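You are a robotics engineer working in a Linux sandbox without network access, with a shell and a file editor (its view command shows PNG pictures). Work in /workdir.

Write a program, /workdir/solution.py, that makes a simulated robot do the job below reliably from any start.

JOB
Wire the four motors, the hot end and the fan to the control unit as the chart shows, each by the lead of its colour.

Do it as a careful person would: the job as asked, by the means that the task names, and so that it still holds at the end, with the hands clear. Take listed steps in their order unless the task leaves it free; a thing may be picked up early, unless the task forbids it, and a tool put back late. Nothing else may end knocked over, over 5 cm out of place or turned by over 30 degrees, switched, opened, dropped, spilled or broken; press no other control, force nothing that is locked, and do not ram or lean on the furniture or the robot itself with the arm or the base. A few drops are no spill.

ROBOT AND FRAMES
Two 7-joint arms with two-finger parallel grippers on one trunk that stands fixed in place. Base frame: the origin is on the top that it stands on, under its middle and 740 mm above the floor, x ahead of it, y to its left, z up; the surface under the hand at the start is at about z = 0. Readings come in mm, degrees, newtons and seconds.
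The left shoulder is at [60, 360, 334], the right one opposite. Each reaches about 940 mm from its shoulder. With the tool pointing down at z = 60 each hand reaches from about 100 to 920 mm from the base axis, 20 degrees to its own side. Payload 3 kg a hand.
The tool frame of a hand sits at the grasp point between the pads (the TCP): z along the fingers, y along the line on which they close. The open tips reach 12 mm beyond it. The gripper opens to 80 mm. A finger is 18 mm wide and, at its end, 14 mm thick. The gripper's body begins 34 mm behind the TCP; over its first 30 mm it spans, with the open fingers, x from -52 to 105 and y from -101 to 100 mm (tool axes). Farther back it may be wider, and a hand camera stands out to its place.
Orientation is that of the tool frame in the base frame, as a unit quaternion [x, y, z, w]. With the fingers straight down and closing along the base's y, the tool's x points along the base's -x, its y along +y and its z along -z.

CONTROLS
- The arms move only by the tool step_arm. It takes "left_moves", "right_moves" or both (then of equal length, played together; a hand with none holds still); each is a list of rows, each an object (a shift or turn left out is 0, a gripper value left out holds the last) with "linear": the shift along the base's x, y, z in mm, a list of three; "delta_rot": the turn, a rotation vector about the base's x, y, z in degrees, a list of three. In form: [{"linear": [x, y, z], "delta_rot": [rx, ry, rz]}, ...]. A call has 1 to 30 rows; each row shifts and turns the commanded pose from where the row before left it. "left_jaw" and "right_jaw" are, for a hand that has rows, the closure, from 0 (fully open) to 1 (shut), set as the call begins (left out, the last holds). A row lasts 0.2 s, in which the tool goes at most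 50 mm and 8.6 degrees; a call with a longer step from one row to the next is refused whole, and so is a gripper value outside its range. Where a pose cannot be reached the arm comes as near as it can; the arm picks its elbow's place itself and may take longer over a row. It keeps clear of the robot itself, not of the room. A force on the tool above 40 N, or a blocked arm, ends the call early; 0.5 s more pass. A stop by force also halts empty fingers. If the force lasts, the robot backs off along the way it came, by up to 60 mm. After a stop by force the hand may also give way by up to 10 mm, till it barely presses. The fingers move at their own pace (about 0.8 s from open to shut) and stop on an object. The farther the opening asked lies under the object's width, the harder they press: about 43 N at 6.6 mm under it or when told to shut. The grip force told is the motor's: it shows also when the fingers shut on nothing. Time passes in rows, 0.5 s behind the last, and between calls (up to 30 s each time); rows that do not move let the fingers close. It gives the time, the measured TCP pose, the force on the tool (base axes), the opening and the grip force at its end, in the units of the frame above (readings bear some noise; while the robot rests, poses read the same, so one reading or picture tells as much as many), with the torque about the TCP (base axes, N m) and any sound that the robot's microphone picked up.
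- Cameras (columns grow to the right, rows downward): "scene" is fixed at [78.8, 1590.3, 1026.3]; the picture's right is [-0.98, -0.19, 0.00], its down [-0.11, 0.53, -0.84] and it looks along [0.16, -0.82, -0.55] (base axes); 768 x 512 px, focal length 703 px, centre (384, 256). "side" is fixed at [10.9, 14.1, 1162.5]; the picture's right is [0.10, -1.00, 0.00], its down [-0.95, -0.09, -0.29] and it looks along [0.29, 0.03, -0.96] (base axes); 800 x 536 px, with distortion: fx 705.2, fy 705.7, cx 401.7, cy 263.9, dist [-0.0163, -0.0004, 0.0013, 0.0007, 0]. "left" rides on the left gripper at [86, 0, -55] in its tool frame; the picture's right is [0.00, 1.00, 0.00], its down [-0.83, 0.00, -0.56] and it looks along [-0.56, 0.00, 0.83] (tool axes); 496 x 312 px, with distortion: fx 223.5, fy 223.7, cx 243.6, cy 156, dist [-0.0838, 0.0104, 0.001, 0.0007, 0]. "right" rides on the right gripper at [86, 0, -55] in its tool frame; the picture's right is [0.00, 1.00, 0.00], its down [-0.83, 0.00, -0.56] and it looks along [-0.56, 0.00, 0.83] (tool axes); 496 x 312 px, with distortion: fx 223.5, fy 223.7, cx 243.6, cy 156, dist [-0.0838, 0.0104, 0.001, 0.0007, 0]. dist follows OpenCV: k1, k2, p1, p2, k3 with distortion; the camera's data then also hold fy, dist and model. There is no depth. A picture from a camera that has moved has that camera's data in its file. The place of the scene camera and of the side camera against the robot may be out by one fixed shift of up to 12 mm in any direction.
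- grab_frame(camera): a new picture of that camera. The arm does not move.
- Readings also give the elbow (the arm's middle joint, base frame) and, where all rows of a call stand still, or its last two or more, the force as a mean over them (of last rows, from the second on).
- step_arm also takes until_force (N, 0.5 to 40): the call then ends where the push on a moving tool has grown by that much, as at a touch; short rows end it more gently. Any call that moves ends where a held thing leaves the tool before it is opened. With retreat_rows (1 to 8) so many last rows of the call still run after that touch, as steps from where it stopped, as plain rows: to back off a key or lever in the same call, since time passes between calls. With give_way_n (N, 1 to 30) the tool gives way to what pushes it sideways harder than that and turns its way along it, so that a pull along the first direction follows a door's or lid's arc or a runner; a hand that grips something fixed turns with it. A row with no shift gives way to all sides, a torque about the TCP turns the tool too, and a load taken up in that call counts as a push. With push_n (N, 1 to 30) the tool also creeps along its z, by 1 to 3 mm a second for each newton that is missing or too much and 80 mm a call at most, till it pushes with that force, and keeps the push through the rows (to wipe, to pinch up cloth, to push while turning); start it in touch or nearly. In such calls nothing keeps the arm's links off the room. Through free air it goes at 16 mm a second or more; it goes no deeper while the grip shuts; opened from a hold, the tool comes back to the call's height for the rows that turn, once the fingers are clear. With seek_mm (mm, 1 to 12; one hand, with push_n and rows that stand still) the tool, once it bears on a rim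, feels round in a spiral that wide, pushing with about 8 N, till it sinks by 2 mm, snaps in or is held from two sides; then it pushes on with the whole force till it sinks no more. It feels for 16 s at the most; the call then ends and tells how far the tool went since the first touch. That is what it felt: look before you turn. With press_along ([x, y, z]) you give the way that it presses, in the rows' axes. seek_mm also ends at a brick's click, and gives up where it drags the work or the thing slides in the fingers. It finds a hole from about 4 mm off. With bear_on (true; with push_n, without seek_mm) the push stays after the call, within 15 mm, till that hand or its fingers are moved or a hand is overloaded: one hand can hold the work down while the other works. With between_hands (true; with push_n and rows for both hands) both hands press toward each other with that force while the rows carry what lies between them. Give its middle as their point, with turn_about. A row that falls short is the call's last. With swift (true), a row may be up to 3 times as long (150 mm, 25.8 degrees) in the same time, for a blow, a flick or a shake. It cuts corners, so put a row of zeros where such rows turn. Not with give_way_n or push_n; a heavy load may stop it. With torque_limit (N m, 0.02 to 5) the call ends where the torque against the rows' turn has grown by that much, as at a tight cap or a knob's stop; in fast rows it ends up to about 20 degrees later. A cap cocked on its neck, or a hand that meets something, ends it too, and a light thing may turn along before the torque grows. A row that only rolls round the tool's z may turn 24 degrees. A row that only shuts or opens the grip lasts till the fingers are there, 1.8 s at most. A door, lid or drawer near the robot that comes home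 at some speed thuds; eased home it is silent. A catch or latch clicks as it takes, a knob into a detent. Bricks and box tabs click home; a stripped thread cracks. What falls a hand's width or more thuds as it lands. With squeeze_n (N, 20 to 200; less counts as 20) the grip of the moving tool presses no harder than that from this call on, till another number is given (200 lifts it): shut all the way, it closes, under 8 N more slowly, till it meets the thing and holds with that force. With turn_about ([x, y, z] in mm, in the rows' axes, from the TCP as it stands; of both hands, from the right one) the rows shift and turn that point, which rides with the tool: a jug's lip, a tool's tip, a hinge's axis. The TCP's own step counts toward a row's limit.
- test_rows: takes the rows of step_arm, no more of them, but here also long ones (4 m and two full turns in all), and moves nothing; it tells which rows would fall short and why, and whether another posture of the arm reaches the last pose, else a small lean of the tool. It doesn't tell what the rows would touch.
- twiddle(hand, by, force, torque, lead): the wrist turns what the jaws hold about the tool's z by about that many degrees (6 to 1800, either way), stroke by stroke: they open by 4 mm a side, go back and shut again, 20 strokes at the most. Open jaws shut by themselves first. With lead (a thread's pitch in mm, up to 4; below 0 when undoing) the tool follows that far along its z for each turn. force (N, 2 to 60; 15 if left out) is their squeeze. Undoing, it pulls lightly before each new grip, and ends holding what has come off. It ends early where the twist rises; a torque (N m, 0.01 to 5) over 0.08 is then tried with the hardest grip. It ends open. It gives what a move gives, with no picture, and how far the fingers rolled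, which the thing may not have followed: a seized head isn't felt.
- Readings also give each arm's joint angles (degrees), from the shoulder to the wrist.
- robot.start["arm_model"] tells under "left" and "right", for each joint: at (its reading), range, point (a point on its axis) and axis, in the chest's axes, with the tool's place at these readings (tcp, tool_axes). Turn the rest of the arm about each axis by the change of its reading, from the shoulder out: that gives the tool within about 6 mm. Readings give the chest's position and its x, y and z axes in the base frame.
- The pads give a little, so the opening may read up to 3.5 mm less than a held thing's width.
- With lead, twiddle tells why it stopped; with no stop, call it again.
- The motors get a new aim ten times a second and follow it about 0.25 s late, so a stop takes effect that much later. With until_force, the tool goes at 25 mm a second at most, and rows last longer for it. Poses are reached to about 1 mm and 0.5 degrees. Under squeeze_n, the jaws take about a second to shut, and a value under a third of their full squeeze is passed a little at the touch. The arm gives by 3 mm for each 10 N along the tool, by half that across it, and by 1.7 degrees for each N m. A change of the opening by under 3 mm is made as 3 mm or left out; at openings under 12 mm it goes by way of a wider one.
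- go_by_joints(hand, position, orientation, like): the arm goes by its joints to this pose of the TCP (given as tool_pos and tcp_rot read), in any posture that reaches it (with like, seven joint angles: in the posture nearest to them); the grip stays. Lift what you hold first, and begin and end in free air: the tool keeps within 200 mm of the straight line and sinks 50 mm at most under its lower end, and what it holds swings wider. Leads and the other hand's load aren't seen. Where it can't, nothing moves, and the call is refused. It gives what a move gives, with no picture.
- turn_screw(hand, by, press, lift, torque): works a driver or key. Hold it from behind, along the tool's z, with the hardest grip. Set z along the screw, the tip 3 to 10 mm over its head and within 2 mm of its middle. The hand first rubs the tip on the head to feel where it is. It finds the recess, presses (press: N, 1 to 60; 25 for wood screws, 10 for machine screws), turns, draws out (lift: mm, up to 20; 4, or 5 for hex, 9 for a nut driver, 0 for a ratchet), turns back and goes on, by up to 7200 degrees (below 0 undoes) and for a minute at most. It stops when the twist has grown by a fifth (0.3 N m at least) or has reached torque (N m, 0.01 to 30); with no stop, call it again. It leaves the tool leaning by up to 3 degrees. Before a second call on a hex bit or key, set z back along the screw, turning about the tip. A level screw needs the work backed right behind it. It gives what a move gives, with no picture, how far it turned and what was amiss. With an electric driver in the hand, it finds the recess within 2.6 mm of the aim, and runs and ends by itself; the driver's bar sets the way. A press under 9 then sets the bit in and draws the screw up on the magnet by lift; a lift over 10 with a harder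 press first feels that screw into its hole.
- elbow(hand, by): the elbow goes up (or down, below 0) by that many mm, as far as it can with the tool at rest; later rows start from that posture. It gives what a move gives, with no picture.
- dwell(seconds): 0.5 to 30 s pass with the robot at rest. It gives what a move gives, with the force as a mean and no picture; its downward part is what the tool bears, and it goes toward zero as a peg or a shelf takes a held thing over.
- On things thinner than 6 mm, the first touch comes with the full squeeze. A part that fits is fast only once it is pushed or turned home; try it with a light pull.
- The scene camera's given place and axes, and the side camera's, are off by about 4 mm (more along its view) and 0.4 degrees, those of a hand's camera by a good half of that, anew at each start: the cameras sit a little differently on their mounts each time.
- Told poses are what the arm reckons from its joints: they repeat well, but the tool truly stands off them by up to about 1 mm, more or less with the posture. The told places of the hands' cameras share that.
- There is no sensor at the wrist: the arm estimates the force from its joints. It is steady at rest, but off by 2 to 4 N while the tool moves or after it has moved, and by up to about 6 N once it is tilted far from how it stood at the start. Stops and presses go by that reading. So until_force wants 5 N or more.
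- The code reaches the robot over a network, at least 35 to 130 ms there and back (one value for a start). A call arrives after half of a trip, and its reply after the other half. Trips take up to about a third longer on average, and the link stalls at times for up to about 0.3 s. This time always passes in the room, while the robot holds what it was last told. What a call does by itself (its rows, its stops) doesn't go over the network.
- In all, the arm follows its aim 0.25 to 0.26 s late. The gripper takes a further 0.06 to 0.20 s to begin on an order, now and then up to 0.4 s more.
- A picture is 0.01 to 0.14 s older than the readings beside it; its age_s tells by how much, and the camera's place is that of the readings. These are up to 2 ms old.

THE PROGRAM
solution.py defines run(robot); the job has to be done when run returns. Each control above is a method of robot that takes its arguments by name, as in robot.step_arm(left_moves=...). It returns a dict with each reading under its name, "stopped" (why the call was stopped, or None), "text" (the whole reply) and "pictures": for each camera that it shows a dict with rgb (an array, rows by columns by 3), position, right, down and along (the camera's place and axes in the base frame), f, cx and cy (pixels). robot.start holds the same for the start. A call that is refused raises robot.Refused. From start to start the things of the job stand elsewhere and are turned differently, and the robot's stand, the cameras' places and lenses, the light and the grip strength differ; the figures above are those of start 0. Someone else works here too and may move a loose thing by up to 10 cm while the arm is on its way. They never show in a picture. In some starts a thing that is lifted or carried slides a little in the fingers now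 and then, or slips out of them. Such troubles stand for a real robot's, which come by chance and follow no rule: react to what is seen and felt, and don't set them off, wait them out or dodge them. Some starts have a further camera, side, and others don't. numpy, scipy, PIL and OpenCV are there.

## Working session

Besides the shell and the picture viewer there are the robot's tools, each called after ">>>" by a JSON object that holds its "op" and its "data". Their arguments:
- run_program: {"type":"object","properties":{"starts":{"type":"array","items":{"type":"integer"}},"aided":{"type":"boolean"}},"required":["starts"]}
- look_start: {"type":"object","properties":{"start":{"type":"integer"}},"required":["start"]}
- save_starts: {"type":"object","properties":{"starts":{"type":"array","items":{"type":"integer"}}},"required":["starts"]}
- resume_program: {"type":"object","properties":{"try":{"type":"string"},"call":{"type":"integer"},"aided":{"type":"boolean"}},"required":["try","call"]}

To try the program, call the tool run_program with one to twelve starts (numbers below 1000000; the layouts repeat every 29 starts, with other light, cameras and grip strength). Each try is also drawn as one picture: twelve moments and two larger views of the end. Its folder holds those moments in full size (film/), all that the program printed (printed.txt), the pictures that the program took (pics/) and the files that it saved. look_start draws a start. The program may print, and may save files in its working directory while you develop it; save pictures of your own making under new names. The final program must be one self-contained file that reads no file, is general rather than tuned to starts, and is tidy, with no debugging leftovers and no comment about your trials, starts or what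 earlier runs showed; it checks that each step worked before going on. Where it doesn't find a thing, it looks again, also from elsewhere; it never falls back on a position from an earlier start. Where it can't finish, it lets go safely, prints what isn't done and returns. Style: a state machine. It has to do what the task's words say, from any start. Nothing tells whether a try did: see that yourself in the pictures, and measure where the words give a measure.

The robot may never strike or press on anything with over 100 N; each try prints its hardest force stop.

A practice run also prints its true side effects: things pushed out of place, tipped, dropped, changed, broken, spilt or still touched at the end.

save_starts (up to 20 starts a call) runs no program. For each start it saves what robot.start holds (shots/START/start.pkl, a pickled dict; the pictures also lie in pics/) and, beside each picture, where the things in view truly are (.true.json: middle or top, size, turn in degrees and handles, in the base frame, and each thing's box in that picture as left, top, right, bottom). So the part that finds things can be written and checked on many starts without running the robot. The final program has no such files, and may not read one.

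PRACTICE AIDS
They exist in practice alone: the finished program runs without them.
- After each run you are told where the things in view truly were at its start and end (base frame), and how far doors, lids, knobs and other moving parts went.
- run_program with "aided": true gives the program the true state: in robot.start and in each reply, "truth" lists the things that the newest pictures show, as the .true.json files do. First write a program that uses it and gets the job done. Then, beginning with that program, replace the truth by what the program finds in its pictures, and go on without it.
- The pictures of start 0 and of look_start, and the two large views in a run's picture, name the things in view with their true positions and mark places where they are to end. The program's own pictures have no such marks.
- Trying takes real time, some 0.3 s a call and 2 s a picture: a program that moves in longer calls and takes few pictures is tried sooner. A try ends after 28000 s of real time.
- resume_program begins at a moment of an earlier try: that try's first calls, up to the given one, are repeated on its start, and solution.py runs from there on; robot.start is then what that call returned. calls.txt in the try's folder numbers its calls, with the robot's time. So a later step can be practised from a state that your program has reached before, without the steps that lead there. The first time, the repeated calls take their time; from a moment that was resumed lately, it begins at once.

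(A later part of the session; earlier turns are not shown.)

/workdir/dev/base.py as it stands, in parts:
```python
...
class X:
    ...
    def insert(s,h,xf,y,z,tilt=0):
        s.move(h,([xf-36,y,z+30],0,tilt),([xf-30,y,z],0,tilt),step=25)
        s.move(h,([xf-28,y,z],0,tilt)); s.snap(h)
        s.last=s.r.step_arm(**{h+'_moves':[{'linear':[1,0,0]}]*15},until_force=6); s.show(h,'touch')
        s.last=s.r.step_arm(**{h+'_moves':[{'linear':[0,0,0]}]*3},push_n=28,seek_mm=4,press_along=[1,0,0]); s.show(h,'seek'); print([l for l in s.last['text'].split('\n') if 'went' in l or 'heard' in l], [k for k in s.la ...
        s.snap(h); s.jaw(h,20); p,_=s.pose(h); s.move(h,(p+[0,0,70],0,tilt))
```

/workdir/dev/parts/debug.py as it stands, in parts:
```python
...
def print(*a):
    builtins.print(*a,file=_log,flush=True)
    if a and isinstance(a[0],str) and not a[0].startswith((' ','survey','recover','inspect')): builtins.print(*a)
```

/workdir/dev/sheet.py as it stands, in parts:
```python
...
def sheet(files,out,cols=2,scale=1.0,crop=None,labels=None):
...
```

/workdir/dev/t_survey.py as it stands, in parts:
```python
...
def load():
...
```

```bash
cd /workdir; cat dev/parts/30_view.py dev/parts/32_fit.py dev/parts/34_plugs.py dev/parts/36_survey.py
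```

```text
# --------------------------------------------------------------------------- seeing

class View:
    """A hand camera's picture, white-balanced, and the map from the room into it."""

    def __init__(self, picture, shift=0.0):
        self.origin = np.array(picture['position']) + shift
        self.axes = np.array([picture['right'], picture['down'], picture['along']])
        self.focus = np.array([picture['f'], picture.get('fy', picture['f'])])
        self.centre = np.array([picture['cx'], picture['cy']])
        self.dist = picture.get('dist', [0] * 5)
        rgb = picture['rgb'].astype(np.float32) + 1
        pixels = rgb[::4, ::4].reshape(-1, 3)
        grey = pixels[(pixels.min(1) > 0.7 * pixels.max(1)) & (pixels.max(1) < 240)]
        cast = np.median(grey / grey.mean(1, keepdims=True), axis=0) if len(grey) else 1
        self.rgb = (rgb / cast).astype(np.float32)
        self.white = self.rgb.min(2)
        hue = cv2.cvtColor(self.rgb / 255, cv2.COLOR_RGB2HSV)[..., 0]
        off = abs(unwrap(hue - np.array([wire.hue for wire in CHART.values()])[:, None, None]))
        strength = np.clip((self.rgb.max(2) - self.white) / (self.rgb.max(2) + 20) - 0.1, 0, 1)
        self.tints = dict(zip(COLOURS, ((off == off.min(0)) * (off < 25) * strength).astype(np.float32)))
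        # Glare shifts the hue of a plug's band, so bands are matched more loosely than cables.
        self.bands = dict(zip(COLOURS, ((off < 38) * strength).astype(np.float32)))
        self.size = np.array(self.white.shape[::-1])
        self.finger_row = self.centre[1] + 0.26 * self.focus[1]

    def project(self, points):
        local = (points - self.origin) @ self.axes.T
        depth = np.maximum(local[..., 2], 1e-3)
        x, y = (np.clip(local[..., k] / depth, -1.8, 1.8) for k in (0, 1))
        k1, k2, p1, p2, k3 = self.dist
        r2 = x * x + y * y
        gain = 1 + r2 * (k1 + r2 * (k2 + r2 * k3))
        bent = np.stack([x * gain + 2 * p1 * x * y + p2 * (r2 + 2 * x * x),
                         y * gain + p1 * (r2 + 2 * y * y) + 2 * p2 * x * y], -1)
        return bent * self.focus + self.centre

    def shows(self, points):
        """Which points lie in the picture, clear of the part that the fingers may hide?"""
        pixel = self.project(points)
        return ((pixel > 2) & (pixel < [self.size[0] - 3, self.finger_row])).all(-1)

    def sample(self, image, points):
        """The image's values at a two-dimensional array of points in the room."""
        pixel = self.project(points).astype(np.float32)
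        return cv2.remap(image, pixel[..., 0], pixel[..., 1], cv2.INTER_LINEAR, borderMode=cv2.BORDER_REPLICATE)


def spot_unit(view):
    """Find the control unit by its row of white labels. Gives (match from 0 to 1, Rig)."""
    cell, top = 2.0, 59.0
    x, y = np.meshgrid(np.arange(4, 70, cell), np.arange(-104, 105, cell), indexing='ij')
    labels = (abs(x - 21.5) < 11.5) & (abs(y) < 96) & (abs((y % 32) - 16) < 15)
    template = cv2.GaussianBlur(labels.astype(np.float32), (0, 0), 0.8)
    xs, ys = np.arange(-250, 250, cell), np.arange(-450, 450, cell)
    grid = lattice(xs, ys, [top]).reshape(len(xs), len(ys), 3)
    best = (0.0, None)
    for yaw in range(-12, 13, 2):
        points = grid @ turn(yaw).T + at_height(view.origin, 0)
        flat = np.where(view.shows(points), view.sample(view.white, points), 120).astype(np.float32)
        match = cv2.matchTemplate(flat, template, cv2.TM_CCOEFF_NORMED)
        row, column = np.unravel_index(match.argmax(), match.shape)
        if match[row, column] > best[0]:
            origin = points[row, column] - turn(yaw) @ [x[0, 0], y[0, 0], 0]
            best = (float(match[row, column]), Rig(origin[0], origin[1], yaw))
    return best


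def edges(*lines):
    """Points along lines, each given as (one end, other end, the way to its bright side)."""
    points, ways = [], []
    for start, end, way in lines:
        count = max(2, int(np.linalg.norm(np.subtract(end, start)) / 1.5))
        points += list(np.linspace(start, end, count))
        ways += [way] * count
    return np.array([points, ways], float)


def mirrored(model):
    """An edge model together with its mirror image in y."""
    return np.concatenate([model, model * [1, -1, 1]], axis=1)


def edge_match(view, image, model, places, axes, blur, scale=40.0):
    """How well the model's edges show in the image, for each of many poses of the model.
    In a colour image any change counts, whichever side is the brighter."""
    points = places[:, None] + model[0] @ axes.transpose(0, 2, 1)
    ways = model[1] @ axes.transpose(0, 2, 1)
    rays = points - view.origin
    distance = np.linalg.norm(rays, axis=2, keepdims=True)
    across = np.sqrt(np.maximum(1 - ((rays * ways).sum(2, keepdims=True) / distance) ** 2, 0.1))
    step = ways * blur * distance / view.focus[0] / across
    rise = view.sample(image, points + step) - view.sample(image, points - step)
    if rise.ndim == 3:
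        rise = np.linalg.norm(rise, axis=2)
    return (rise / (abs(rise) + scale)).mean(1)


def search(score, guess, spread, rounds=12, count=300):
    """Maximise score(candidates, blur) near guess, from a coarse blur to a fine one."""
    random = np.random.default_rng(0)
    mean, scatter = np.array(guess, float), np.diag(np.square(spread))
    for blur in np.geomspace(3.0, 0.9, rounds):
        candidates = random.multivariate_normal(mean, scatter, count)
        best = candidates[np.argsort(score(candidates, blur))[-count // 8:]]
        mean, scatter = best.mean(0), 0.85 * np.cov(best.T) + 0.3 * scatter
    return mean, float(score(mean[None], 1.2)[0])


def fit_mount(shots):
    """How far a hand's camera sits off its told place, in the tool frame. It is judged by the
    pads of the wide open jaws in shots (view, the tool's place, the tool's axes)."""
    y = 40 + 9.3
    pads = mirrored(edges(([9, y, -4], [9, y, 9], [0, 1, 0]),
                          ([8, y - 1, -5], [-8, y - 1, -5], [0, 1, 0]),
                          ([9, y - 8, 10.3], [9, y - 1, 10.3], [0, 0, 1])))

    def score(shifts, blur):
        return np.mean([edge_match(view, view.white, pads, tcp - shifts @ axes.T, axes[None], blur)
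                        for view, tcp, axes in shots], axis=0)

    guesses = lattice([-3, 3], [0], [-3, 3])
    return max((search(score, guess, [2.5, 2.5, 2.5]) for guess in guesses), key=lambda found: found[1])[0]


def turns(yaws, pitches=0.0, rolls=0.0):
    """As turn, for arrays of angles."""
    angles = np.stack(np.broadcast_arrays(yaws, -pitches, rolls), -1)
    return Rotation.from_euler('ZYX', angles, degrees=True).as_matrix()


def fit_rig(views, rig):
    """Refine the rig's place on the rims of the empty sockets. Gives (match, Rig)."""
    rims = []
    for wire in CHART.values():
        y, z = wire.tongue / 2 + 0.8, 3.0
        rim = mirrored(edges(([0, y, 1 - z], [0, y, z - 1], [0, 1, 0]), ([0, 1, z], [0, y - 1, z], [0, 0, 1]),
                             ([0, 1, -z], [0, y - 1, -z], [0, 0, -1]),
                             ([0, 11, -7], [0, 11, 7], [0, -1, 0])))
        rims += [rim + [[[0, place, SOCKET_Z]], [[0, 0, 0]]] for place in (wire.device, wire.unit)]
    rims = np.concatenate(rims, axis=1)
    seen = [rims[:, view.shows(rig.world(rims[0])) & (abs(rig.local(view.origin)[1] - rims[0, :, 1]) < 130)]
            for view in views]

    def score(poses, blur):
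        return np.mean([edge_match(view, view.white, model, poses * [1, 1, 0], turns(poses[:, 2]), blur)
                        for view, model in zip(views, seen)], axis=0)

    place, match = search(score, [*rig.origin[:2], rig.yaw], [3, 4, 1])
    return match, Rig(*place)


Plug = namedtuple('Plug', 'colour p yaw match pitch roll', defaults=(0.0, 0.0))
PLUG_OUTLINE = lattice(np.arange(-12, 21, 4), [-8, 0, 8], [0])


def evenly(signs):
    """A mean over the last axis that is low where any one of the signs is missing."""
    return np.exp(np.log(np.clip(signs, 0.01, 1)).mean(-1))


def distinct(plugs):
    """The best of these sightings first, without repeats of the same plug."""
    kept = []
    for plug in sorted(plugs, key=lambda plug: -plug.match):
        if all(span(plug.p, other.p) > (28 if plug.colour == other.colour else 12) for other in kept):
            kept.append(plug)
    return kept


def spot_plugs(view, middle, reach, colours=COLOURS):
    """Plugs on the table within reach (x, y) of middle: a pale body, a band, a cable behind."""
    xs, ys = (np.arange(m - r - 30, m + r + 30) for m, r in zip(middle, reach))
    tops = lattice(xs, ys, [2 * PLUG_Z]).reshape(len(xs), len(ys), 3)
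    white = view.sample(view.white, tops)
    shown = view.shows(tops)
    pale = cv2.dilate(cv2.blur(white, (7, 7)), np.ones((15, 15))) > 1.12 * cv2.blur(white, (61, 61))
    usable = np.zeros_like(pale)
    usable[30:-30:2, 30:-30:2] = (pale & ndimage.minimum_filter(shown, 21))[30:-30:2, 30:-30:2]
    yaws = np.arange(-180, 180, 10.0)
    spin = turns(yaws)[:, :2, :2]

    def probe(image, cells, points):
        """The image at points given from the band's middle, for every cell and yaw."""
        offsets = np.rint(np.einsum('aij,pj->api', spin, points)).astype(int)
        return image[cells[:, 0, None, None] + offsets[..., 0], cells[:, 1, None, None] + offsets[..., 1]]

    plugs = []
    for colour in colours:
        stripe = view.sample(view.bands[colour], tops)
        tint = cv2.dilate(view.sample(view.tints[colour], tops), np.ones((5, 5)))
        cells = np.argwhere(usable & (stripe > 0.06))
        if not len(cells):
            continue
        table = np.median(probe(white, cells, lattice([0, 8, 16, 24], [-15, 15])), axis=2, keepdims=True)
        body = evenly(probe(white, cells, np.vstack([lattice([8, 13], [-5, 0, 5]), [[18, 0], [23, 0]]])) / table - 1)
        band = evenly(probe(stripe, cells, lattice([0], [-6, -2, 2, 6]))
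                      - probe(stripe, cells, lattice([8], [-6, -2, 2, 6])).mean(2, keepdims=True))
        cable = evenly(probe(tint, cells, lattice([-12, -17, -22], [0])))
        runs_on = probe(tint, cells, np.array([22 * ahead(a)[:2] for a in range(-110, 111, 20)])).max(2)
        match = np.cbrt(body * band * cable) * (cable > 0.04) * (1 - 0.5 * np.minimum(runs_on / cable, 1))
        while match.max() > 0.1:
            cell, way = np.unravel_index(match.argmax(), match.shape)
            p = at_height(tops[tuple(cells[cell])], PLUG_Z) + 6.5 * ahead(yaws[way])
            plugs.append(Plug(colour, p, yaws[way], float(match.max())))
            match[np.hypot(*(cells - cells[cell]).T) < 26] = 0
    return distinct(plugs)


# A plug's edges in its own frame, as seen from behind and above: the pale body's and the band's.
BODY_EDGES = mirrored(edges(
    ([-9.7, 0.8, 5.5], [-9.7, 7, 5.5], [-1, 0, 0]), ([-3.1, 0.8, 5.5], [-3.1, 7, 5.5], [1, 0, 0]),
    ([-1, 8, 5.5], [11, 8, 5.5], [0, -1, 0]), ([-12, 8, -4.5], [-12, 8, 4.5], [0, -1, 0]),
    ([-12, 4, -5.3], [-12, 7.1, -5.3], [0, 0, 1]), ([-12, 4.5, -5.3], [-12, 6.5, -5.3], [0, 0, 1]),
    ([19.1, 0.4, 1.8], [19.1, 3.5, 1.8], [-1, 0, 0]), ([19.1, 1, 1.8], [19.1, 3, 1.8], [-1, 0, 0])))
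BAND_EDGES = mirrored(edges(
    ([-9.5, 0.8, 5.5], [-9.5, 7, 5.5], [1, 0, 0]), ([-3.2, 0.8, 5.5], [-3.2, 7, 5.5], [-1, 0, 0]),
    ([-9, 8.1, 5.5], [-4, 8.1, 5.5], [0, -1, 0]), ([-19, 3.1, 0], [-13, 3.1, 0], [0, -1, 0])))


def plug_match(view, colour, places, axes, blur):
    return (0.6 * edge_match(view, view.white, BODY_EDGES, places, axes, blur)
            + 0.4 * edge_match(view, view.bands[colour], BAND_EDGES, places, axes, blur, scale=0.15))


def fit_plug(views, plug):
    """Refine a plug's pose from views taken behind and above it."""
    def score(poses, blur):
        axes = turns(*poses[:, 3:].T)
        lean = np.square(poses[:, 4:] / 60).sum(1) + np.square((poses[:, 2] - PLUG_Z) / 50)
        return np.mean([plug_match(view, plug.colour, poses[:, :3], axes, blur) for view in views], 0) - lean

    found, match = search(score, [*plug.p, plug.yaw, 0, 0], [2.5, 2.5, 1.5, 6, 4, 4], rounds=16)
    return Plug(plug.colour, found[:3], found[3], match, *found[4:])


# What shows of a plug between the pads: the band's edges, and the two ends against the room.
HELD_BAND = mirrored(edges(([-9.6, 0.7, 5.5], [-9.6, 6.5, 5.5], [1, 0, 0]), ([-3.2, 0.7, 5.5], [-3.2, 6.5, 5.5], [-1, 0, 0]),
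                           ([-17, 3.1, 0], [-13, 3.4, 0], [0, -1, 0])))
HELD_ENDS = mirrored(edges(([-12, 4, -5.3], [-12, 7, -5.3], [0, 0, 1]), ([-12, 4.7, -5.3], [-12, 6.3, -5.3], [0, 0, 1]),
                           ([11.8, 4.6, 5.5], [11.8, 6.8, 5.5], [1, 0, 0]), ([19.1, 0.5, 1.8], [19.1, 3, 1.8], [1, 0, 0])))


def fit_held(view, held, tcp, frame):
    """A held plug's pose in the hand's upright frame (x ahead, z up), from the last one known.
    One picture tells little about the depth, so the plug is taken to have kept that."""
    ray = (tcp + frame @ held.p - view.origin) @ frame
    ray /= np.linalg.norm(ray)

    def score(poses, blur):
        places, axes = tcp + poses[:, :3] @ frame.T, frame @ turns(poses[:, 3], poses[:, 4])
        doubt = (np.square([(poses[:, :3] - held.p) @ ray / 8, poses[:, 1] / 12, poses[:, 3] / 40]).sum(0)
                 + 0.06 * np.tanh(abs(poses[:, 4] - held.pitch) / 8))
        return (0.6 * edge_match(view, view.bands[held.colour], HELD_BAND, places, axes, blur, scale=0.15)
                + 0.4 * edge_match(view, view.rgb, HELD_ENDS, places, axes, blur) - doubt)

    found, match = search(score, [*held.p, 0, held.pitch], [2.5, 0.7, 2.5, 1.5, 7], rounds=18, count=400)
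    return Plug(held.colour, found[:3], found[3], match, found[4])


class Survey:
    """The leads as overview pictures show them: cables as points, loose plugs, seated plugs."""

    def __init__(self, views, rig):
        self.views, self.rig = views, rig
        xs, ys = np.arange(-390, 160, 2.0), np.arange(-610, 611, 2.0)
        local = lattice(xs, ys, [3]).reshape(len(xs), len(ys), 3)
        grid = rig.world(local)
        ranges = np.array([np.where(view.shows(grid), np.linalg.norm(grid - view.origin, axis=2), np.inf)
                           for view in views])
        table = np.isfinite(ranges.min(0)) & ((local[..., 0] < -4) | (abs(local[..., 1]) > rig.HALF_LENGTH + 10))
        tints = np.array([np.choose(ranges.argmin(0), [view.sample(view.tints[colour], grid) for view in views])
                          for colour in COLOURS])
        self.cables, self.breaks = {}, {}
        for colour, tint in zip(COLOURS, tints):
            pieces, _ = ndimage.label(table & (tint > 0.1) & (tint == tints.max(0)), np.ones((3, 3)))
            lengths = np.array([0] + [2 * np.hypot(*pieces[box].shape) for box in ndimage.find_objects(pieces)])
            self.cables[colour] = grid[lengths[pieces] > 14]
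            self.breaks[colour] = max((lengths > 32).sum() - 1, 0)      # where other leads lie over it
        sightings = distinct([plug for view in views
                              for plug in spot_plugs(view, (rig.origin[0] - 130, view.origin[1]), (250, 400))
                              if plug.match > 0.17 and not self.is_at_socket(view, plug)])
        self.plugs = {colour: [plug for plug in sightings if plug.colour == colour][:2] for colour in COLOURS}

    def is_at_socket(self, view, plug):
        """Is this sighting a plug in one of its sockets, mistaken for one on the table?"""
        raised = view.origin + (plug.p - view.origin) * (view.origin[2] - SOCKET_Z) / (view.origin[2] - PLUG_Z)
        return abs(unwrap(plug.yaw - self.rig.yaw)) < 40 and any(
            span(raised, self.rig.seat(plug.colour, end)) < 14 for end in ENDS)

    def shows_seated(self, colour, end):
        """Does the plug's band show in front of this socket?"""
        shifts = lattice(np.arange(-4, 5), np.arange(-4, 5), [0])[:, None]
        band = self.rig.seat(colour, end) + (shifts + lattice([-6.4], [-5, 0, 5], [PLUG_Z])) @ self.rig.axes.T
        return any(view.shows(band).all() and view.sample(view.bands[colour], band).min(1).max() > 0.16
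                   for view in self.views)

    def room(self, points, colour, cables=True):
        """The distance from the points to the plugs and cables of the other colours, up to 60."""
        things = [np.full((1, 3), 1e4)]
        for other in COLOURS:
            if other != colour:
                things += [plug.p + PLUG_OUTLINE @ turn(plug.yaw).T for plug in self.plugs[other]]
                things += [self.cables[other]] * cables
        return min(60.0, cKDTree(np.vstack(things)[:, :2]).query(np.reshape(points, (-1, 3))[:, :2])[0].min())
```

```bash
cd /workdir; cat dev/parts/40_plan.py; cat dev/svs.py
```

```text
# --------------------------------------------------------------------------- planning

# A grip: how far behind and above the plug's middle the tool is, and how far it is tilted.
Grip = namedtuple('Grip', 'back above tilt')
# A task. With an end, the plug is carried along path and plugged in there. Without one, it
# is put down at the end of path. Without a plug, shut fingers sweep the cable along path.
Task = namedtuple('Task', 'arm colour plug grip path end')

FINGER_PRINTS = lattice([-9, 0, 9], [-27, -21, -15, -9, 9, 15, 21, 27], [0])
LEAD_SPAN = 335                 # the plugs of a lead can lie this far apart with some slack
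HANG_Z = 450                    # with one plug this high, the other hangs clear of everything
SWEEP_Z = 14.0                  # the tool's height with the finger tips just off the table
STAND_OFF = 22                  # how far before its seat a plug is lined up


def least_tilt(colour, end):
    """The hot end and the fan stand so high that the hand has to lean back from them."""
    return 12.0 if end == 'device' and CHART[colour].tongue < 12 else 0.0


def approach(arm, plug, grip):
    """The poses on the way down to a plug: two to look from, one just above it, the grasp."""
    yaw = unwrap(plug.yaw, arm.easy_yaw(plug.p))
    grasp = Pose(plug.p - grip.back * ahead(yaw) + grip.above * UP, yaw, grip.tilt + np.clip(plug.pitch, -6, 6))
    return [arm.outward(grasp.shifted(110 * UP), 45), arm.outward(grasp.shifted(38 * UP), 18),
            grasp.shifted(12 * UP), grasp]


def in_hand(plug, grip):
    """The plug's pose in the hand's upright frame when it is held with this grip."""
    return Plug(plug.colour, turn(0, -grip.tilt) @ [grip.back, 0, -grip.above], 0.0, 1.0, -grip.tilt)


def docking(arm, held, end):
    """The poses that bring a held plug over its socket, before it and home."""
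    rig = arm.rig
    tilt = np.clip(-held.pitch, least_tilt(held.colour, end), 15)
    home = Pose(rig.seat(held.colour, end) - turn(rig.yaw, tilt) @ held.p, rig.yaw, tilt)
    before = home.shifted(-STAND_OFF * ahead(rig.yaw))
    return [before.shifted(55 * UP), before, home]


class Planner:
    """Chooses the next task from a survey. Every move is tried on the arm's model first."""

    def __init__(self, survey, arms, seated, tried, sweeps):
        self.survey, self.rig, self.arms = survey, survey.rig, arms
        self.seated, self.tried, self.sweeps = seated, tried, sweeps

    def next_task(self):
        options = [option for colour in COLOURS for option in self.options(colour)]
        for cost, plan, *arguments in sorted(options, key=lambda option: option[0]):
            task = plan(*arguments)
            if task:
                print('  plan', plan.__name__, task.arm.name, task.colour, task.end, round(cost), task.plug and (task.plug.p[:2].round(), task.plug.yaw), task.grip)  #DBG
                return task
        return None

    def options(self, colour):
        """What could be done for a lead, as (cost, method that plans it, its arguments).
        A lead that is begun comes first. Then come those that have to be swept off the rig,
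        before any wiring lies over them, and then the others, the nearest to the rig first."""
        ends = [end for end in ENDS if (colour, end) not in self.seated]
        plugs, cable = self.survey.plugs[colour][:len(ends)], self.survey.cables[colour]
        if not ends or not len(cable):
            return
        depth = -self.rig.local(cable)[:, 0].mean()
        begun = len(ends) == 1
        base = 0 if begun else 0.2 * depth + 25 * min(self.survey.breaks[colour], 2) + self.landings(colour)[0][0]
        takers = [(arm, plug) for arm in self.arms.values() for plug in plugs
                  if arm.can_glide(approach(arm, plug, self.grip(plug, None)))]
        for arm, plug in takers:
            trouble = self.crowding(plug) + self.setbacks(colour, plug.p)
            cost = base + trouble + 70 * (arm.name != CHART[colour].hand) - 1000 * (begun and trouble < 140)
            yield cost, self.wire_second if begun else self.wire_first, arm, plug, ends[0]
            yield cost + 150, self.shift, arm, plug
        urgent = not takers and (begun or depth < 130)
        yield (-500 + depth if urgent else 330 + base) + 300 * self.sweeps.count(colour), self.sweep, colour, plugs

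    # ---- what is in the way

    def setbacks(self, colour, place):
        """A cost for trying again what has been tried at this place."""
        return 110 * sum(other == colour and span(place, p) < 25 for other, p in self.tried)

    def finger_room(self, plug, cables=True):
        return self.survey.room(plug.p + (FINGER_PRINTS - [4, 0, 0]) @ turn(plug.yaw).T, plug.colour, cables)

    def crowding(self, plug):
        """A cost for other plugs or cables under the fingers, and for a cable across the plug."""
        across = self.survey.room(plug.p + lattice([-8, -4, 0, 4, 8], [-3, 3], [0]) @ turn(plug.yaw).T, plug.colour)
        return 400 * (self.finger_room(plug, cables=False) < 3) + 120 * (across < 3) + 25 * (self.finger_room(plug) < 5)

    def grip(self, plug, end):
        """Take a plug by its rear for a tilted hand, and higher up where a cable lies beside it."""
        above = 12 if self.finger_room(plug) < 5 else 10.3
        return Grip(9, above, 9) if least_tilt(plug.colour, end) else Grip(2, above, 0)

    def clutter(self, plug):
        """A cost for the plugs and cables near a place where this plug would come to lie."""
        body = plug.p + lattice([-15, 0, 15], [-8, 8], [0]) @ turn(plug.yaw).T
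        return (3 * max(45 - self.survey.room(body, plug.colour, cables=False), 0)
                + 1.5 * max(30 - self.survey.room(body, plug.colour), 0))

    def slack(self, colour, place):
        """How far a plug there would be inside the area where its own hand can take it, up to 30."""
        return min(span(place, self.arms[CHART[colour].hand].shoulder) - 300,
                   -110 - self.rig.local(place)[0], place[0] - 190, 30)

    # ---- tasks

    def feasible(self, arm, poses):
        return arm.can_glide(poses) and arm.route(arm.joints, arm.pose, poses[0])

    def landings(self, colour):
        """Places (cost, plug) for a lead's free plug while the other is at its device, the best
        first. A lead that has to bend on leaving the socket does not reach so far."""
        socket, side = at_height(self.rig.seat(colour, 'device'), PLUG_Z), SIDES[CHART[colour].hand]
        found = []
        for angle in range(110, 181, 3):
            yaw = self.rig.yaw - side * angle
            plug = Plug(colour, socket + np.interp(angle, [110, 160], [295, LEAD_SPAN]) * ahead(yaw), yaw, 1)
            found.append((2 * (30 - self.slack(colour, plug.p)) + self.clutter(plug) + 0.1 * (angle - 110), plug))
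        return sorted(found, key=lambda entry: entry[0])

    def wire_first(self, arm, plug, end):
        """Peel the lead off the table until it hangs, then lay it out towards its device."""
        grip = self.grip(plug, end)
        down, dock = approach(arm, plug, grip), docking(arm, in_hand(plug, grip), end)
        middle = self.survey.cables[plug.colour].mean(0)
        for _, landing in self.landings(plug.colour)[:6]:
            yaw = unwrap(landing.yaw + 180)
            lay = [Pose(at_height(landing.p + forward * ahead(yaw), z), yaw)
                   for forward, z in [(70, HANG_Z), (90, 340), (180, 270), (270, 160)]]
            top = Pose(at_height([max(middle[0], 320), middle[1]], HANG_Z), down[0].yaw + 0.3 * (yaw - down[0].yaw))
            path = [arm.eased(pose) for pose in [arm.outward(top, radius=430)] + lay]
            if self.feasible(arm, down + down[2::-2] + path + dock):
                return Task(arm, plug.colour, plug, grip, path, end)
        return None

    def winding(self, plug):
        """The plug's yaw, counted so that turning it to 0 leaves no twist in a begun lead."""
        side = SIDES[CHART[plug.colour].hand] * (1 if (plug.colour, 'device') in self.seated else -1)
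        return unwrap(plug.yaw, -90 * side)

    def wire_second(self, arm, plug, end):
        """Bring the free plug of a begun lead round to its socket."""
        grip = self.grip(plug, end)
        down, dock = approach(arm, plug, grip), docking(arm, in_hand(plug, grip), end)
        if abs(down[0].yaw - self.winding(plug)) > 1:
            return None
        path = [arm.outward(down[0].toward(dock[0].shifted(-50 * ahead(self.rig.yaw)), 0.6))]
        if self.feasible(arm, down + down[2::-2] + path + dock):
            return Task(arm, plug.colour, plug, grip, path, end)
        return None

    def resting_path(self, arm, held, start, winding):
        """A way from start to a free place on the table where the lead's own hand can take
        the held plug again. Turning the hand by -winding points the plug at the rig."""
        colour, own = held.colour, self.arms[CHART[held.colour].hand]
        anchors = [self.rig.seat(colour, end) for end in ENDS if (colour, end) in self.seated]
        found = []
        for x, y, share in lattice([-70, -100, -135, -170, -205], np.arange(-320, 321, 40), [0, 0.5, 1]):
            plug = Plug(colour, self.rig.world([x, y, PLUG_Z]), (1 - share) * winding, 1)
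            slack = min(span(plug.p, own.shoulder) - 320, 25)
            if slack > 0 and all(span(plug.p, anchor) < LEAD_SPAN - 20 for anchor in anchors):
                cost = 0.15 * span(plug.p, start.p) + 0.1 * share * abs(winding) + 30 * (x > -130) - slack
                found.append((cost + self.clutter(plug) + self.setbacks(colour, plug.p), plug))
        for _, plug in sorted(found, key=lambda entry: entry[0])[:40]:
            yaw = start.yaw + plug.yaw - winding
            rest = Pose(plug.p - turn(yaw, start.tilt) @ held.p, yaw, start.tilt)
            path = [arm.outward(rest.shifted(110 * UP)), rest.shifted(30 * UP), rest]
            if arm.can_glide([start] + path) and own.can_glide(approach(own, plug, Grip(2, 10, 0))):
                return path
        return None

    def shift(self, arm, plug):
        """Move a plug to where it can be wired."""
        grip = self.grip(plug, None)
        down = approach(arm, plug, grip)
        begun = any((plug.colour, end) in self.seated for end in ENDS)
        path = self.resting_path(arm, in_hand(plug, grip), down[0], self.winding(plug) if begun else unwrap(plug.yaw))
        if path and self.feasible(arm, down + down[2::-2] + path):
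            return Task(arm, plug.colour, plug, grip, path, None)
        return None

    def strokes(self, colour, plugs):
        """Strokes (cost, from, to) across a cable that would draw a plug to the open table."""
        everything = cKDTree(np.vstack(list(self.survey.cables.values()))[:, :2])
        prints = lattice([-5, 2, 9], [-14, -7, 0, 7, 14], [0]) @ self.rig.axes.T
        for point in self.survey.cables[colour][::5]:
            plug = min((plug.p for plug in plugs), key=lambda p: span(p, point), default=point)
            behind = span(point, plug)
            for sense, gap in lattice([-1, 1], [11, 14, 18, 24, 40]):
                way = sense * ahead(self.rig.yaw)
                start = at_height(point - gap * way, SWEEP_Z)
                room = everything.query((start + prints)[:, :2])[0].min()
                if room < 1.5 or self.survey.room(start + prints, None, cables=False) < 4:
                    continue
                cost = 0.3 * abs(behind - 80) + 40 * (behind < 35) - 6 * min(room, 9) + 0.2 * gap + self.setbacks(colour, start)
                for length in (35, 55, 80, 110, 140):
                    drawn = plug + np.clip(1.05 - behind / 400, 0.3, 1) * length * way
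                    yield cost - 1.5 * self.slack(colour, drawn) + 0.1 * length, start, start + (gap + length - 10) * way

    def sweep(self, colour, plugs):
        """Push the cable, and with it a plug that no hand can take, with shut fingers."""
        strokes = [(cost + 30 * (arm.name != CHART[colour].hand), arm, start, end)
                   for cost, start, end in self.strokes(colour, plugs) for arm in self.arms.values()
                   if all(295 < span(p, arm.shoulder) < 790 for p in (start, end))]
        for _, arm, start, end in sorted(strokes, key=lambda stroke: stroke[0])[:1500]:
            for yaw, tilt in [(0, 0), (0, 13), (-90 * arm.side, 0)]:
                low = Pose(start + 0.14 * tilt * UP, self.rig.yaw + yaw, tilt)
                stop = Pose(end, low.yaw)
                path = [arm.outward(low.shifted(110 * UP), 45), low.shifted(22 * UP), low, stop,
                        arm.outward(stop.shifted(30 * UP + 4 * ahead(bearing(start - end))), 15)]
                if arm.fits(low, 4) and arm.fits(stop, 4) and self.feasible(arm, path):
                    return Task(arm, colour, None, None, path, None)
        return None
# survey pictures of a run as top views:  svs.py run start [indices] 
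import sys,time; sys.path.insert(0,'dev')
from t_survey import *
def surveys(run,start):
    D=list(data(run,'survey',start)); out=[]
    for a,b in zip(D[::2],D[1::2]): out.append(([view(S,a),view(S,b)],S.Rig(*b['rig']),a['file'][-15:-11]))
    return out
if __name__=='__main__':
    L=surveys(sys.argv[1],sys.argv[2]); idx=eval(sys.argv[3]) if len(sys.argv)>3 else range(len(L)); res=float(sys.argv[4]) if len(sys.argv)>4 else 2.0
    ims=[];lab=[]
    for i in idx:
        vs,rig,n=L[i]; sv=S.Survey(vs,rig); im,px=picture(sv,res)
        for c in S.COLOURS:
            for p in sv.plugs[c]: cv2.line(im,px(p.p),px(p.p+40*S.ahead(p.yaw)),RGB[c],1)
        ims.append(Image.fromarray(im).crop((int(100/res),int(50/res),int(1140/res),int(470/res)))); lab.append(f'{i} {n}')
    sheet(ims,'view/a.png',cols=2 if res<2 else 3,labels=lab)
```

View /workdir/start0/pics/000_side.png

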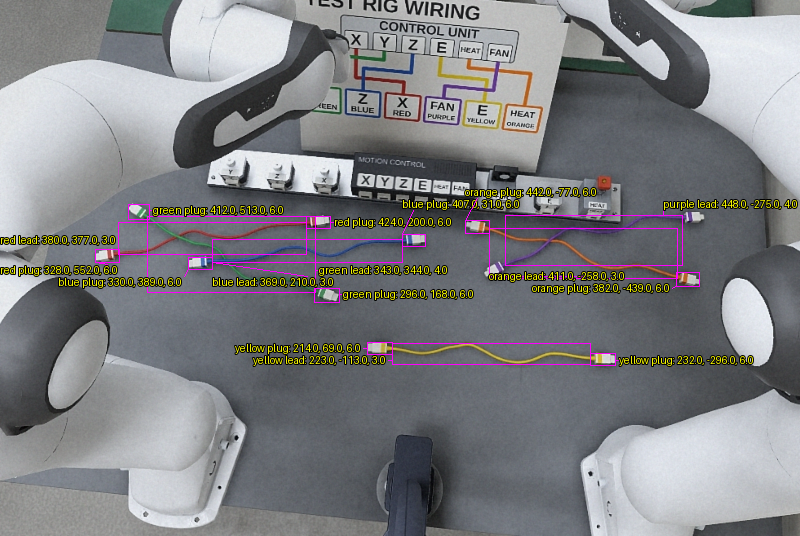

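```bash
cd /workdir; ls shots | tr '\n' ' '; ls shots/1 shots/1/pics; python -c "
import json
d=json.load(open('shots/1/pics/000_scene.true.json'))
print(json.dumps(d)[:3000])"; cat dev/sheet.py dev/data.py
```

```text
0 1 10 11 12 13 14 15 16 17 18 19 2 20 21 22 23 24 25 26 27 28 3 4 5 6 7 8 9 shots/1:
pics
start.pkl

shots/1/pics:
000_left.json
000_left.png
000_left.true.json
000_right.json
000_right.png
000_right.true.json
000_scene.json
000_scene.png
000_scene.true.json
000_side.json
000_side.png
000_side.true.json
{"time_s": 0.0, "things": [{"name": "red lead", "centre": [173.0, 25.0, 3.0], "corners": [[121.0, 181.0, 6.0], [121.0, 181.0, 6.0], [226.0, -132.0, 6.0], [226.0, -132.0, 6.0]], "top_z": 6.0, "box": [411, 243, 487, 325]}, {"name": "red plug", "centre": [231.0, -149.0, 6.0], "size": [16.0, 11.0, 40.0], "yaw": -161.0, "tilt": 90, "foot_top_z": [0.0, 11.0], "box": [402, 233, 413, 244]}, {"name": "red plug", "centre": [115.0, 198.0, 6.0], "size": [16.0, 11.0, 40.0], "yaw": 19.0, "tilt": 90, "foot_top_z": [0.0, 11.0], "box": [487, 324, 500, 338]}, {"name": "green lead", "centre": [427.0, 88.0, 3.0], "corners": [[410.0, 252.0, 6.0], [410.0, 252.0, 6.0], [445.0, -76.0, 6.0], [445.0, -76.0, 6.0]], "top_z": 6.0, "box": [328, 269, 367, 369]}, {"name": "green plug", "centre": [447.0, -94.0, 6.0], "size": [16.0, 11.0, 40.0], "yaw": -174.0, "tilt": 90, "foot_top_z": [0.0, 11.0], "box": [323, 258, 331, 269]}, {"name": "green plug", "centre": [408.0, 270.0, 6.0], "size": [16.0, 11.0, 40.0], "yaw": 6.0, "tilt": 90, "foot_top_z": [0.0, 11.0], "box": [364, 369, 375, 385]}, {"name": "blue lead", "centre": [418.0, -30.0, 3.0], "corners": [[400.0, 134.0, 6.0], [400.0, 134.0, 6.0], [436.0, -194.0, 6.0], [436.0, -194.0, 6.0]], "top_z": 6.0, "box": [325, 238, 362, 328]}, {"name":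 "blue plug", "centre": [438.0, -212.0, 6.0], "size": [16.0, 11.0, 40.0], "yaw": -174.0, "tilt": 90, "foot_top_z": [0.0, 11.0], "box": [320, 228, 328, 238]}, {"name": "blue plug", "centre": [398.0, 152.0, 6.0], "size": [16.0, 11.0, 40.0], "yaw": 6.0, "tilt": 90, "foot_top_z": [0.0, 11.0], "box": [359, 327, 369, 342]}, {"name": "yellow lead", "centre": [339.0, -309.0, 3.0], "corners": [[282.0, -154.0, 6.0], [282.0, -154.0, 6.0], [395.0, -464.0, 6.0], [395.0, -464.0, 6.0]], "top_z": 6.0, "box": [327, 176, 387, 240]}, {"name": "yellow plug", "centre": [401.0, -481.0, 6.0], "size": [16.0, 11.0, 40.0], "yaw": -160.0, "tilt": 90, "foot_top_z": [0.0, 11.0]}, {"name": "yellow plug", "centre": [276.0, -137.0, 6.0], "size": [16.0, 11.0, 40.0], "yaw": 20.0, "tilt": 90, "foot_top_z": [0.0, 11.0], "box": [386, 239, 397, 250]}, {"name": "orange lead", "centre": [391.0, -433.0, 4.0], "corners": [[402.0, -266.0, 6.0], [402.0, -266.0, 6.0], [407.0, -596.0, 6.0], [407.0, -596.0, 6.0]], "top_z": 6.0, "box": [317, 151, 337, 218]}, {"name": "orange plug", "centre": [407.0, -614.0, 6.0], "size": [16.0, 11.0, 40.0], "yaw": -179.0, "tilt": 90, "foot_top_z": [0.0, 11.0]}, {"name": "orange plug", "centre": [401.0, -248.0, 6.0], "size": [16.0, 11.0, 40.0], "yaw": 1.0, "tilt": 90, "foot_top_z": [0.0, 11.0], "box": [332, 218, 340, 228]}, {"name": "purple lead", "centre": [315.0, -380.0, 4.0], "corners": [[341.0, -217.0, 7.0], [288.0, -543.0, 6.0], [288.0, -543.0, 6.0], [341.0, -217.0, 7.0]], "top_z": 7.0, "box": [355, 157, 365, 226]}]}
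import sys
from PIL import Image, ImageDraw
def sheet(files,out,cols=2,scale=1.0,crop=None,labels=None):
    ims=[Image.open(f).convert('RGB') if isinstance(f,str) else f for f in files]
    if crop: ims=[i.crop(crop) for i in ims]
    ims=[i.resize((int(i.width*scale),int(i.height*scale)),Image.LANCZOS) for i in ims]
    w=max(i.width for i in ims);h=max(i.height for i in ims)
    rows=(len(ims)+cols-1)//cols
    S=Image.new('RGB',(w*cols,h*rows))
    for k,i in enumerate(ims):
        S.paste(i,((k%cols)*w,(k//cols)*h))
        t=labels[k] if labels else (files[k][-30:] if isinstance(files[k],str) else str(k))
        ImageDraw.Draw(S).text(((k%cols)*w+3,(k//cols)*h+3),t,fill=(255,0,255))
    S.save(out)
import pickle,glob,sys,re,numpy as np,importlib.util
from scipy.spatial.transform import Rotation
sys.path.insert(0,'/workdir/dev')
from sheet import *
np.set_printoptions(precision=2,suppress=True,linewidth=200)
def lib():
    src=''.join(open(f).read() for f in sorted(glob.glob('/workdir/dev/parts/[0-9]*.py')))
    open('/tmp/sol.py','w').write(src)
    spec=importlib.util.spec_from_file_location('sol','/tmp/sol.py'); m=importlib.util.module_from_spec(spec); sys.modules['sol']=m; spec.loader.exec_module(m); return m
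def data(run,tag='*',start='*'):
    for f in sorted(glob.glob(f'/workdir/runs/{run}_start{start}/d*_{tag}.pkl'),key=lambda f:(int(re.search(r'start(\d+)',f).group(1)),f)):
        d=pickle.load(open(f,'rb')); d['file']=f; d['start']=int(re.search(r'start(\d+)',f).group(1)); h=d['hand']; st=d['state']
        d['p']=np.array(st[h+'_tool_pos']); d['R']=Rotation.from_quat(st[h+'_tcp_rot']).as_matrix(); d['w']=st[h+'_width']
        yield d
def things(d):
    t=d['truth']; return t['things'] if isinstance(t,dict) else t
_M={}
def mounts(S,run='011'):
    import collections,os
    R=collections.defaultdict(list)
    for d in data(run):
        if d['tag'] in('first','survey'): R[d['start'],d['hand']].append((S.View(d['pic']),d['p'],d['R']))
    for k,v in R.items(): _M[k]=S.fit_mount(v)
    return _M
def view(S,d): return S.View(d['pic'],d['R']@(d['mount'] if 'mount' in d else _M[d['start'],d['hand']]))
def cam(d):
    c=dict(d['pic']); c['position']=np.array(c['position'])+d['R']@_M[d['start'],d['hand']]; return c
```

```bash
cd /workdir; python - <<'E'
import sys,json,numpy as np,cv2
sys.path.insert(0,'dev')
from sheet import *
from PIL import Image
ims=[];lab=[]
for s in range(29):
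    import os
    f=f'shots/{s}/pics/000_side.png'
    if not os.path.exists(f): continue
    ims.append(Image.open(f).crop((130,0,790,240))); lab.append(str(s))
print(lab)
sheet(ims[:18],'view/a.png',cols=3,scale=0.8,labels=lab)
E
```

```text
['0', '1', '2', '3', '4', '5', '6', '7', '8', '9', '10', '11', '12', '13', '14', '15', '16', '17', '18', '19', '20', '21', '22', '23', '24', '25', '26', '27', '28']
```

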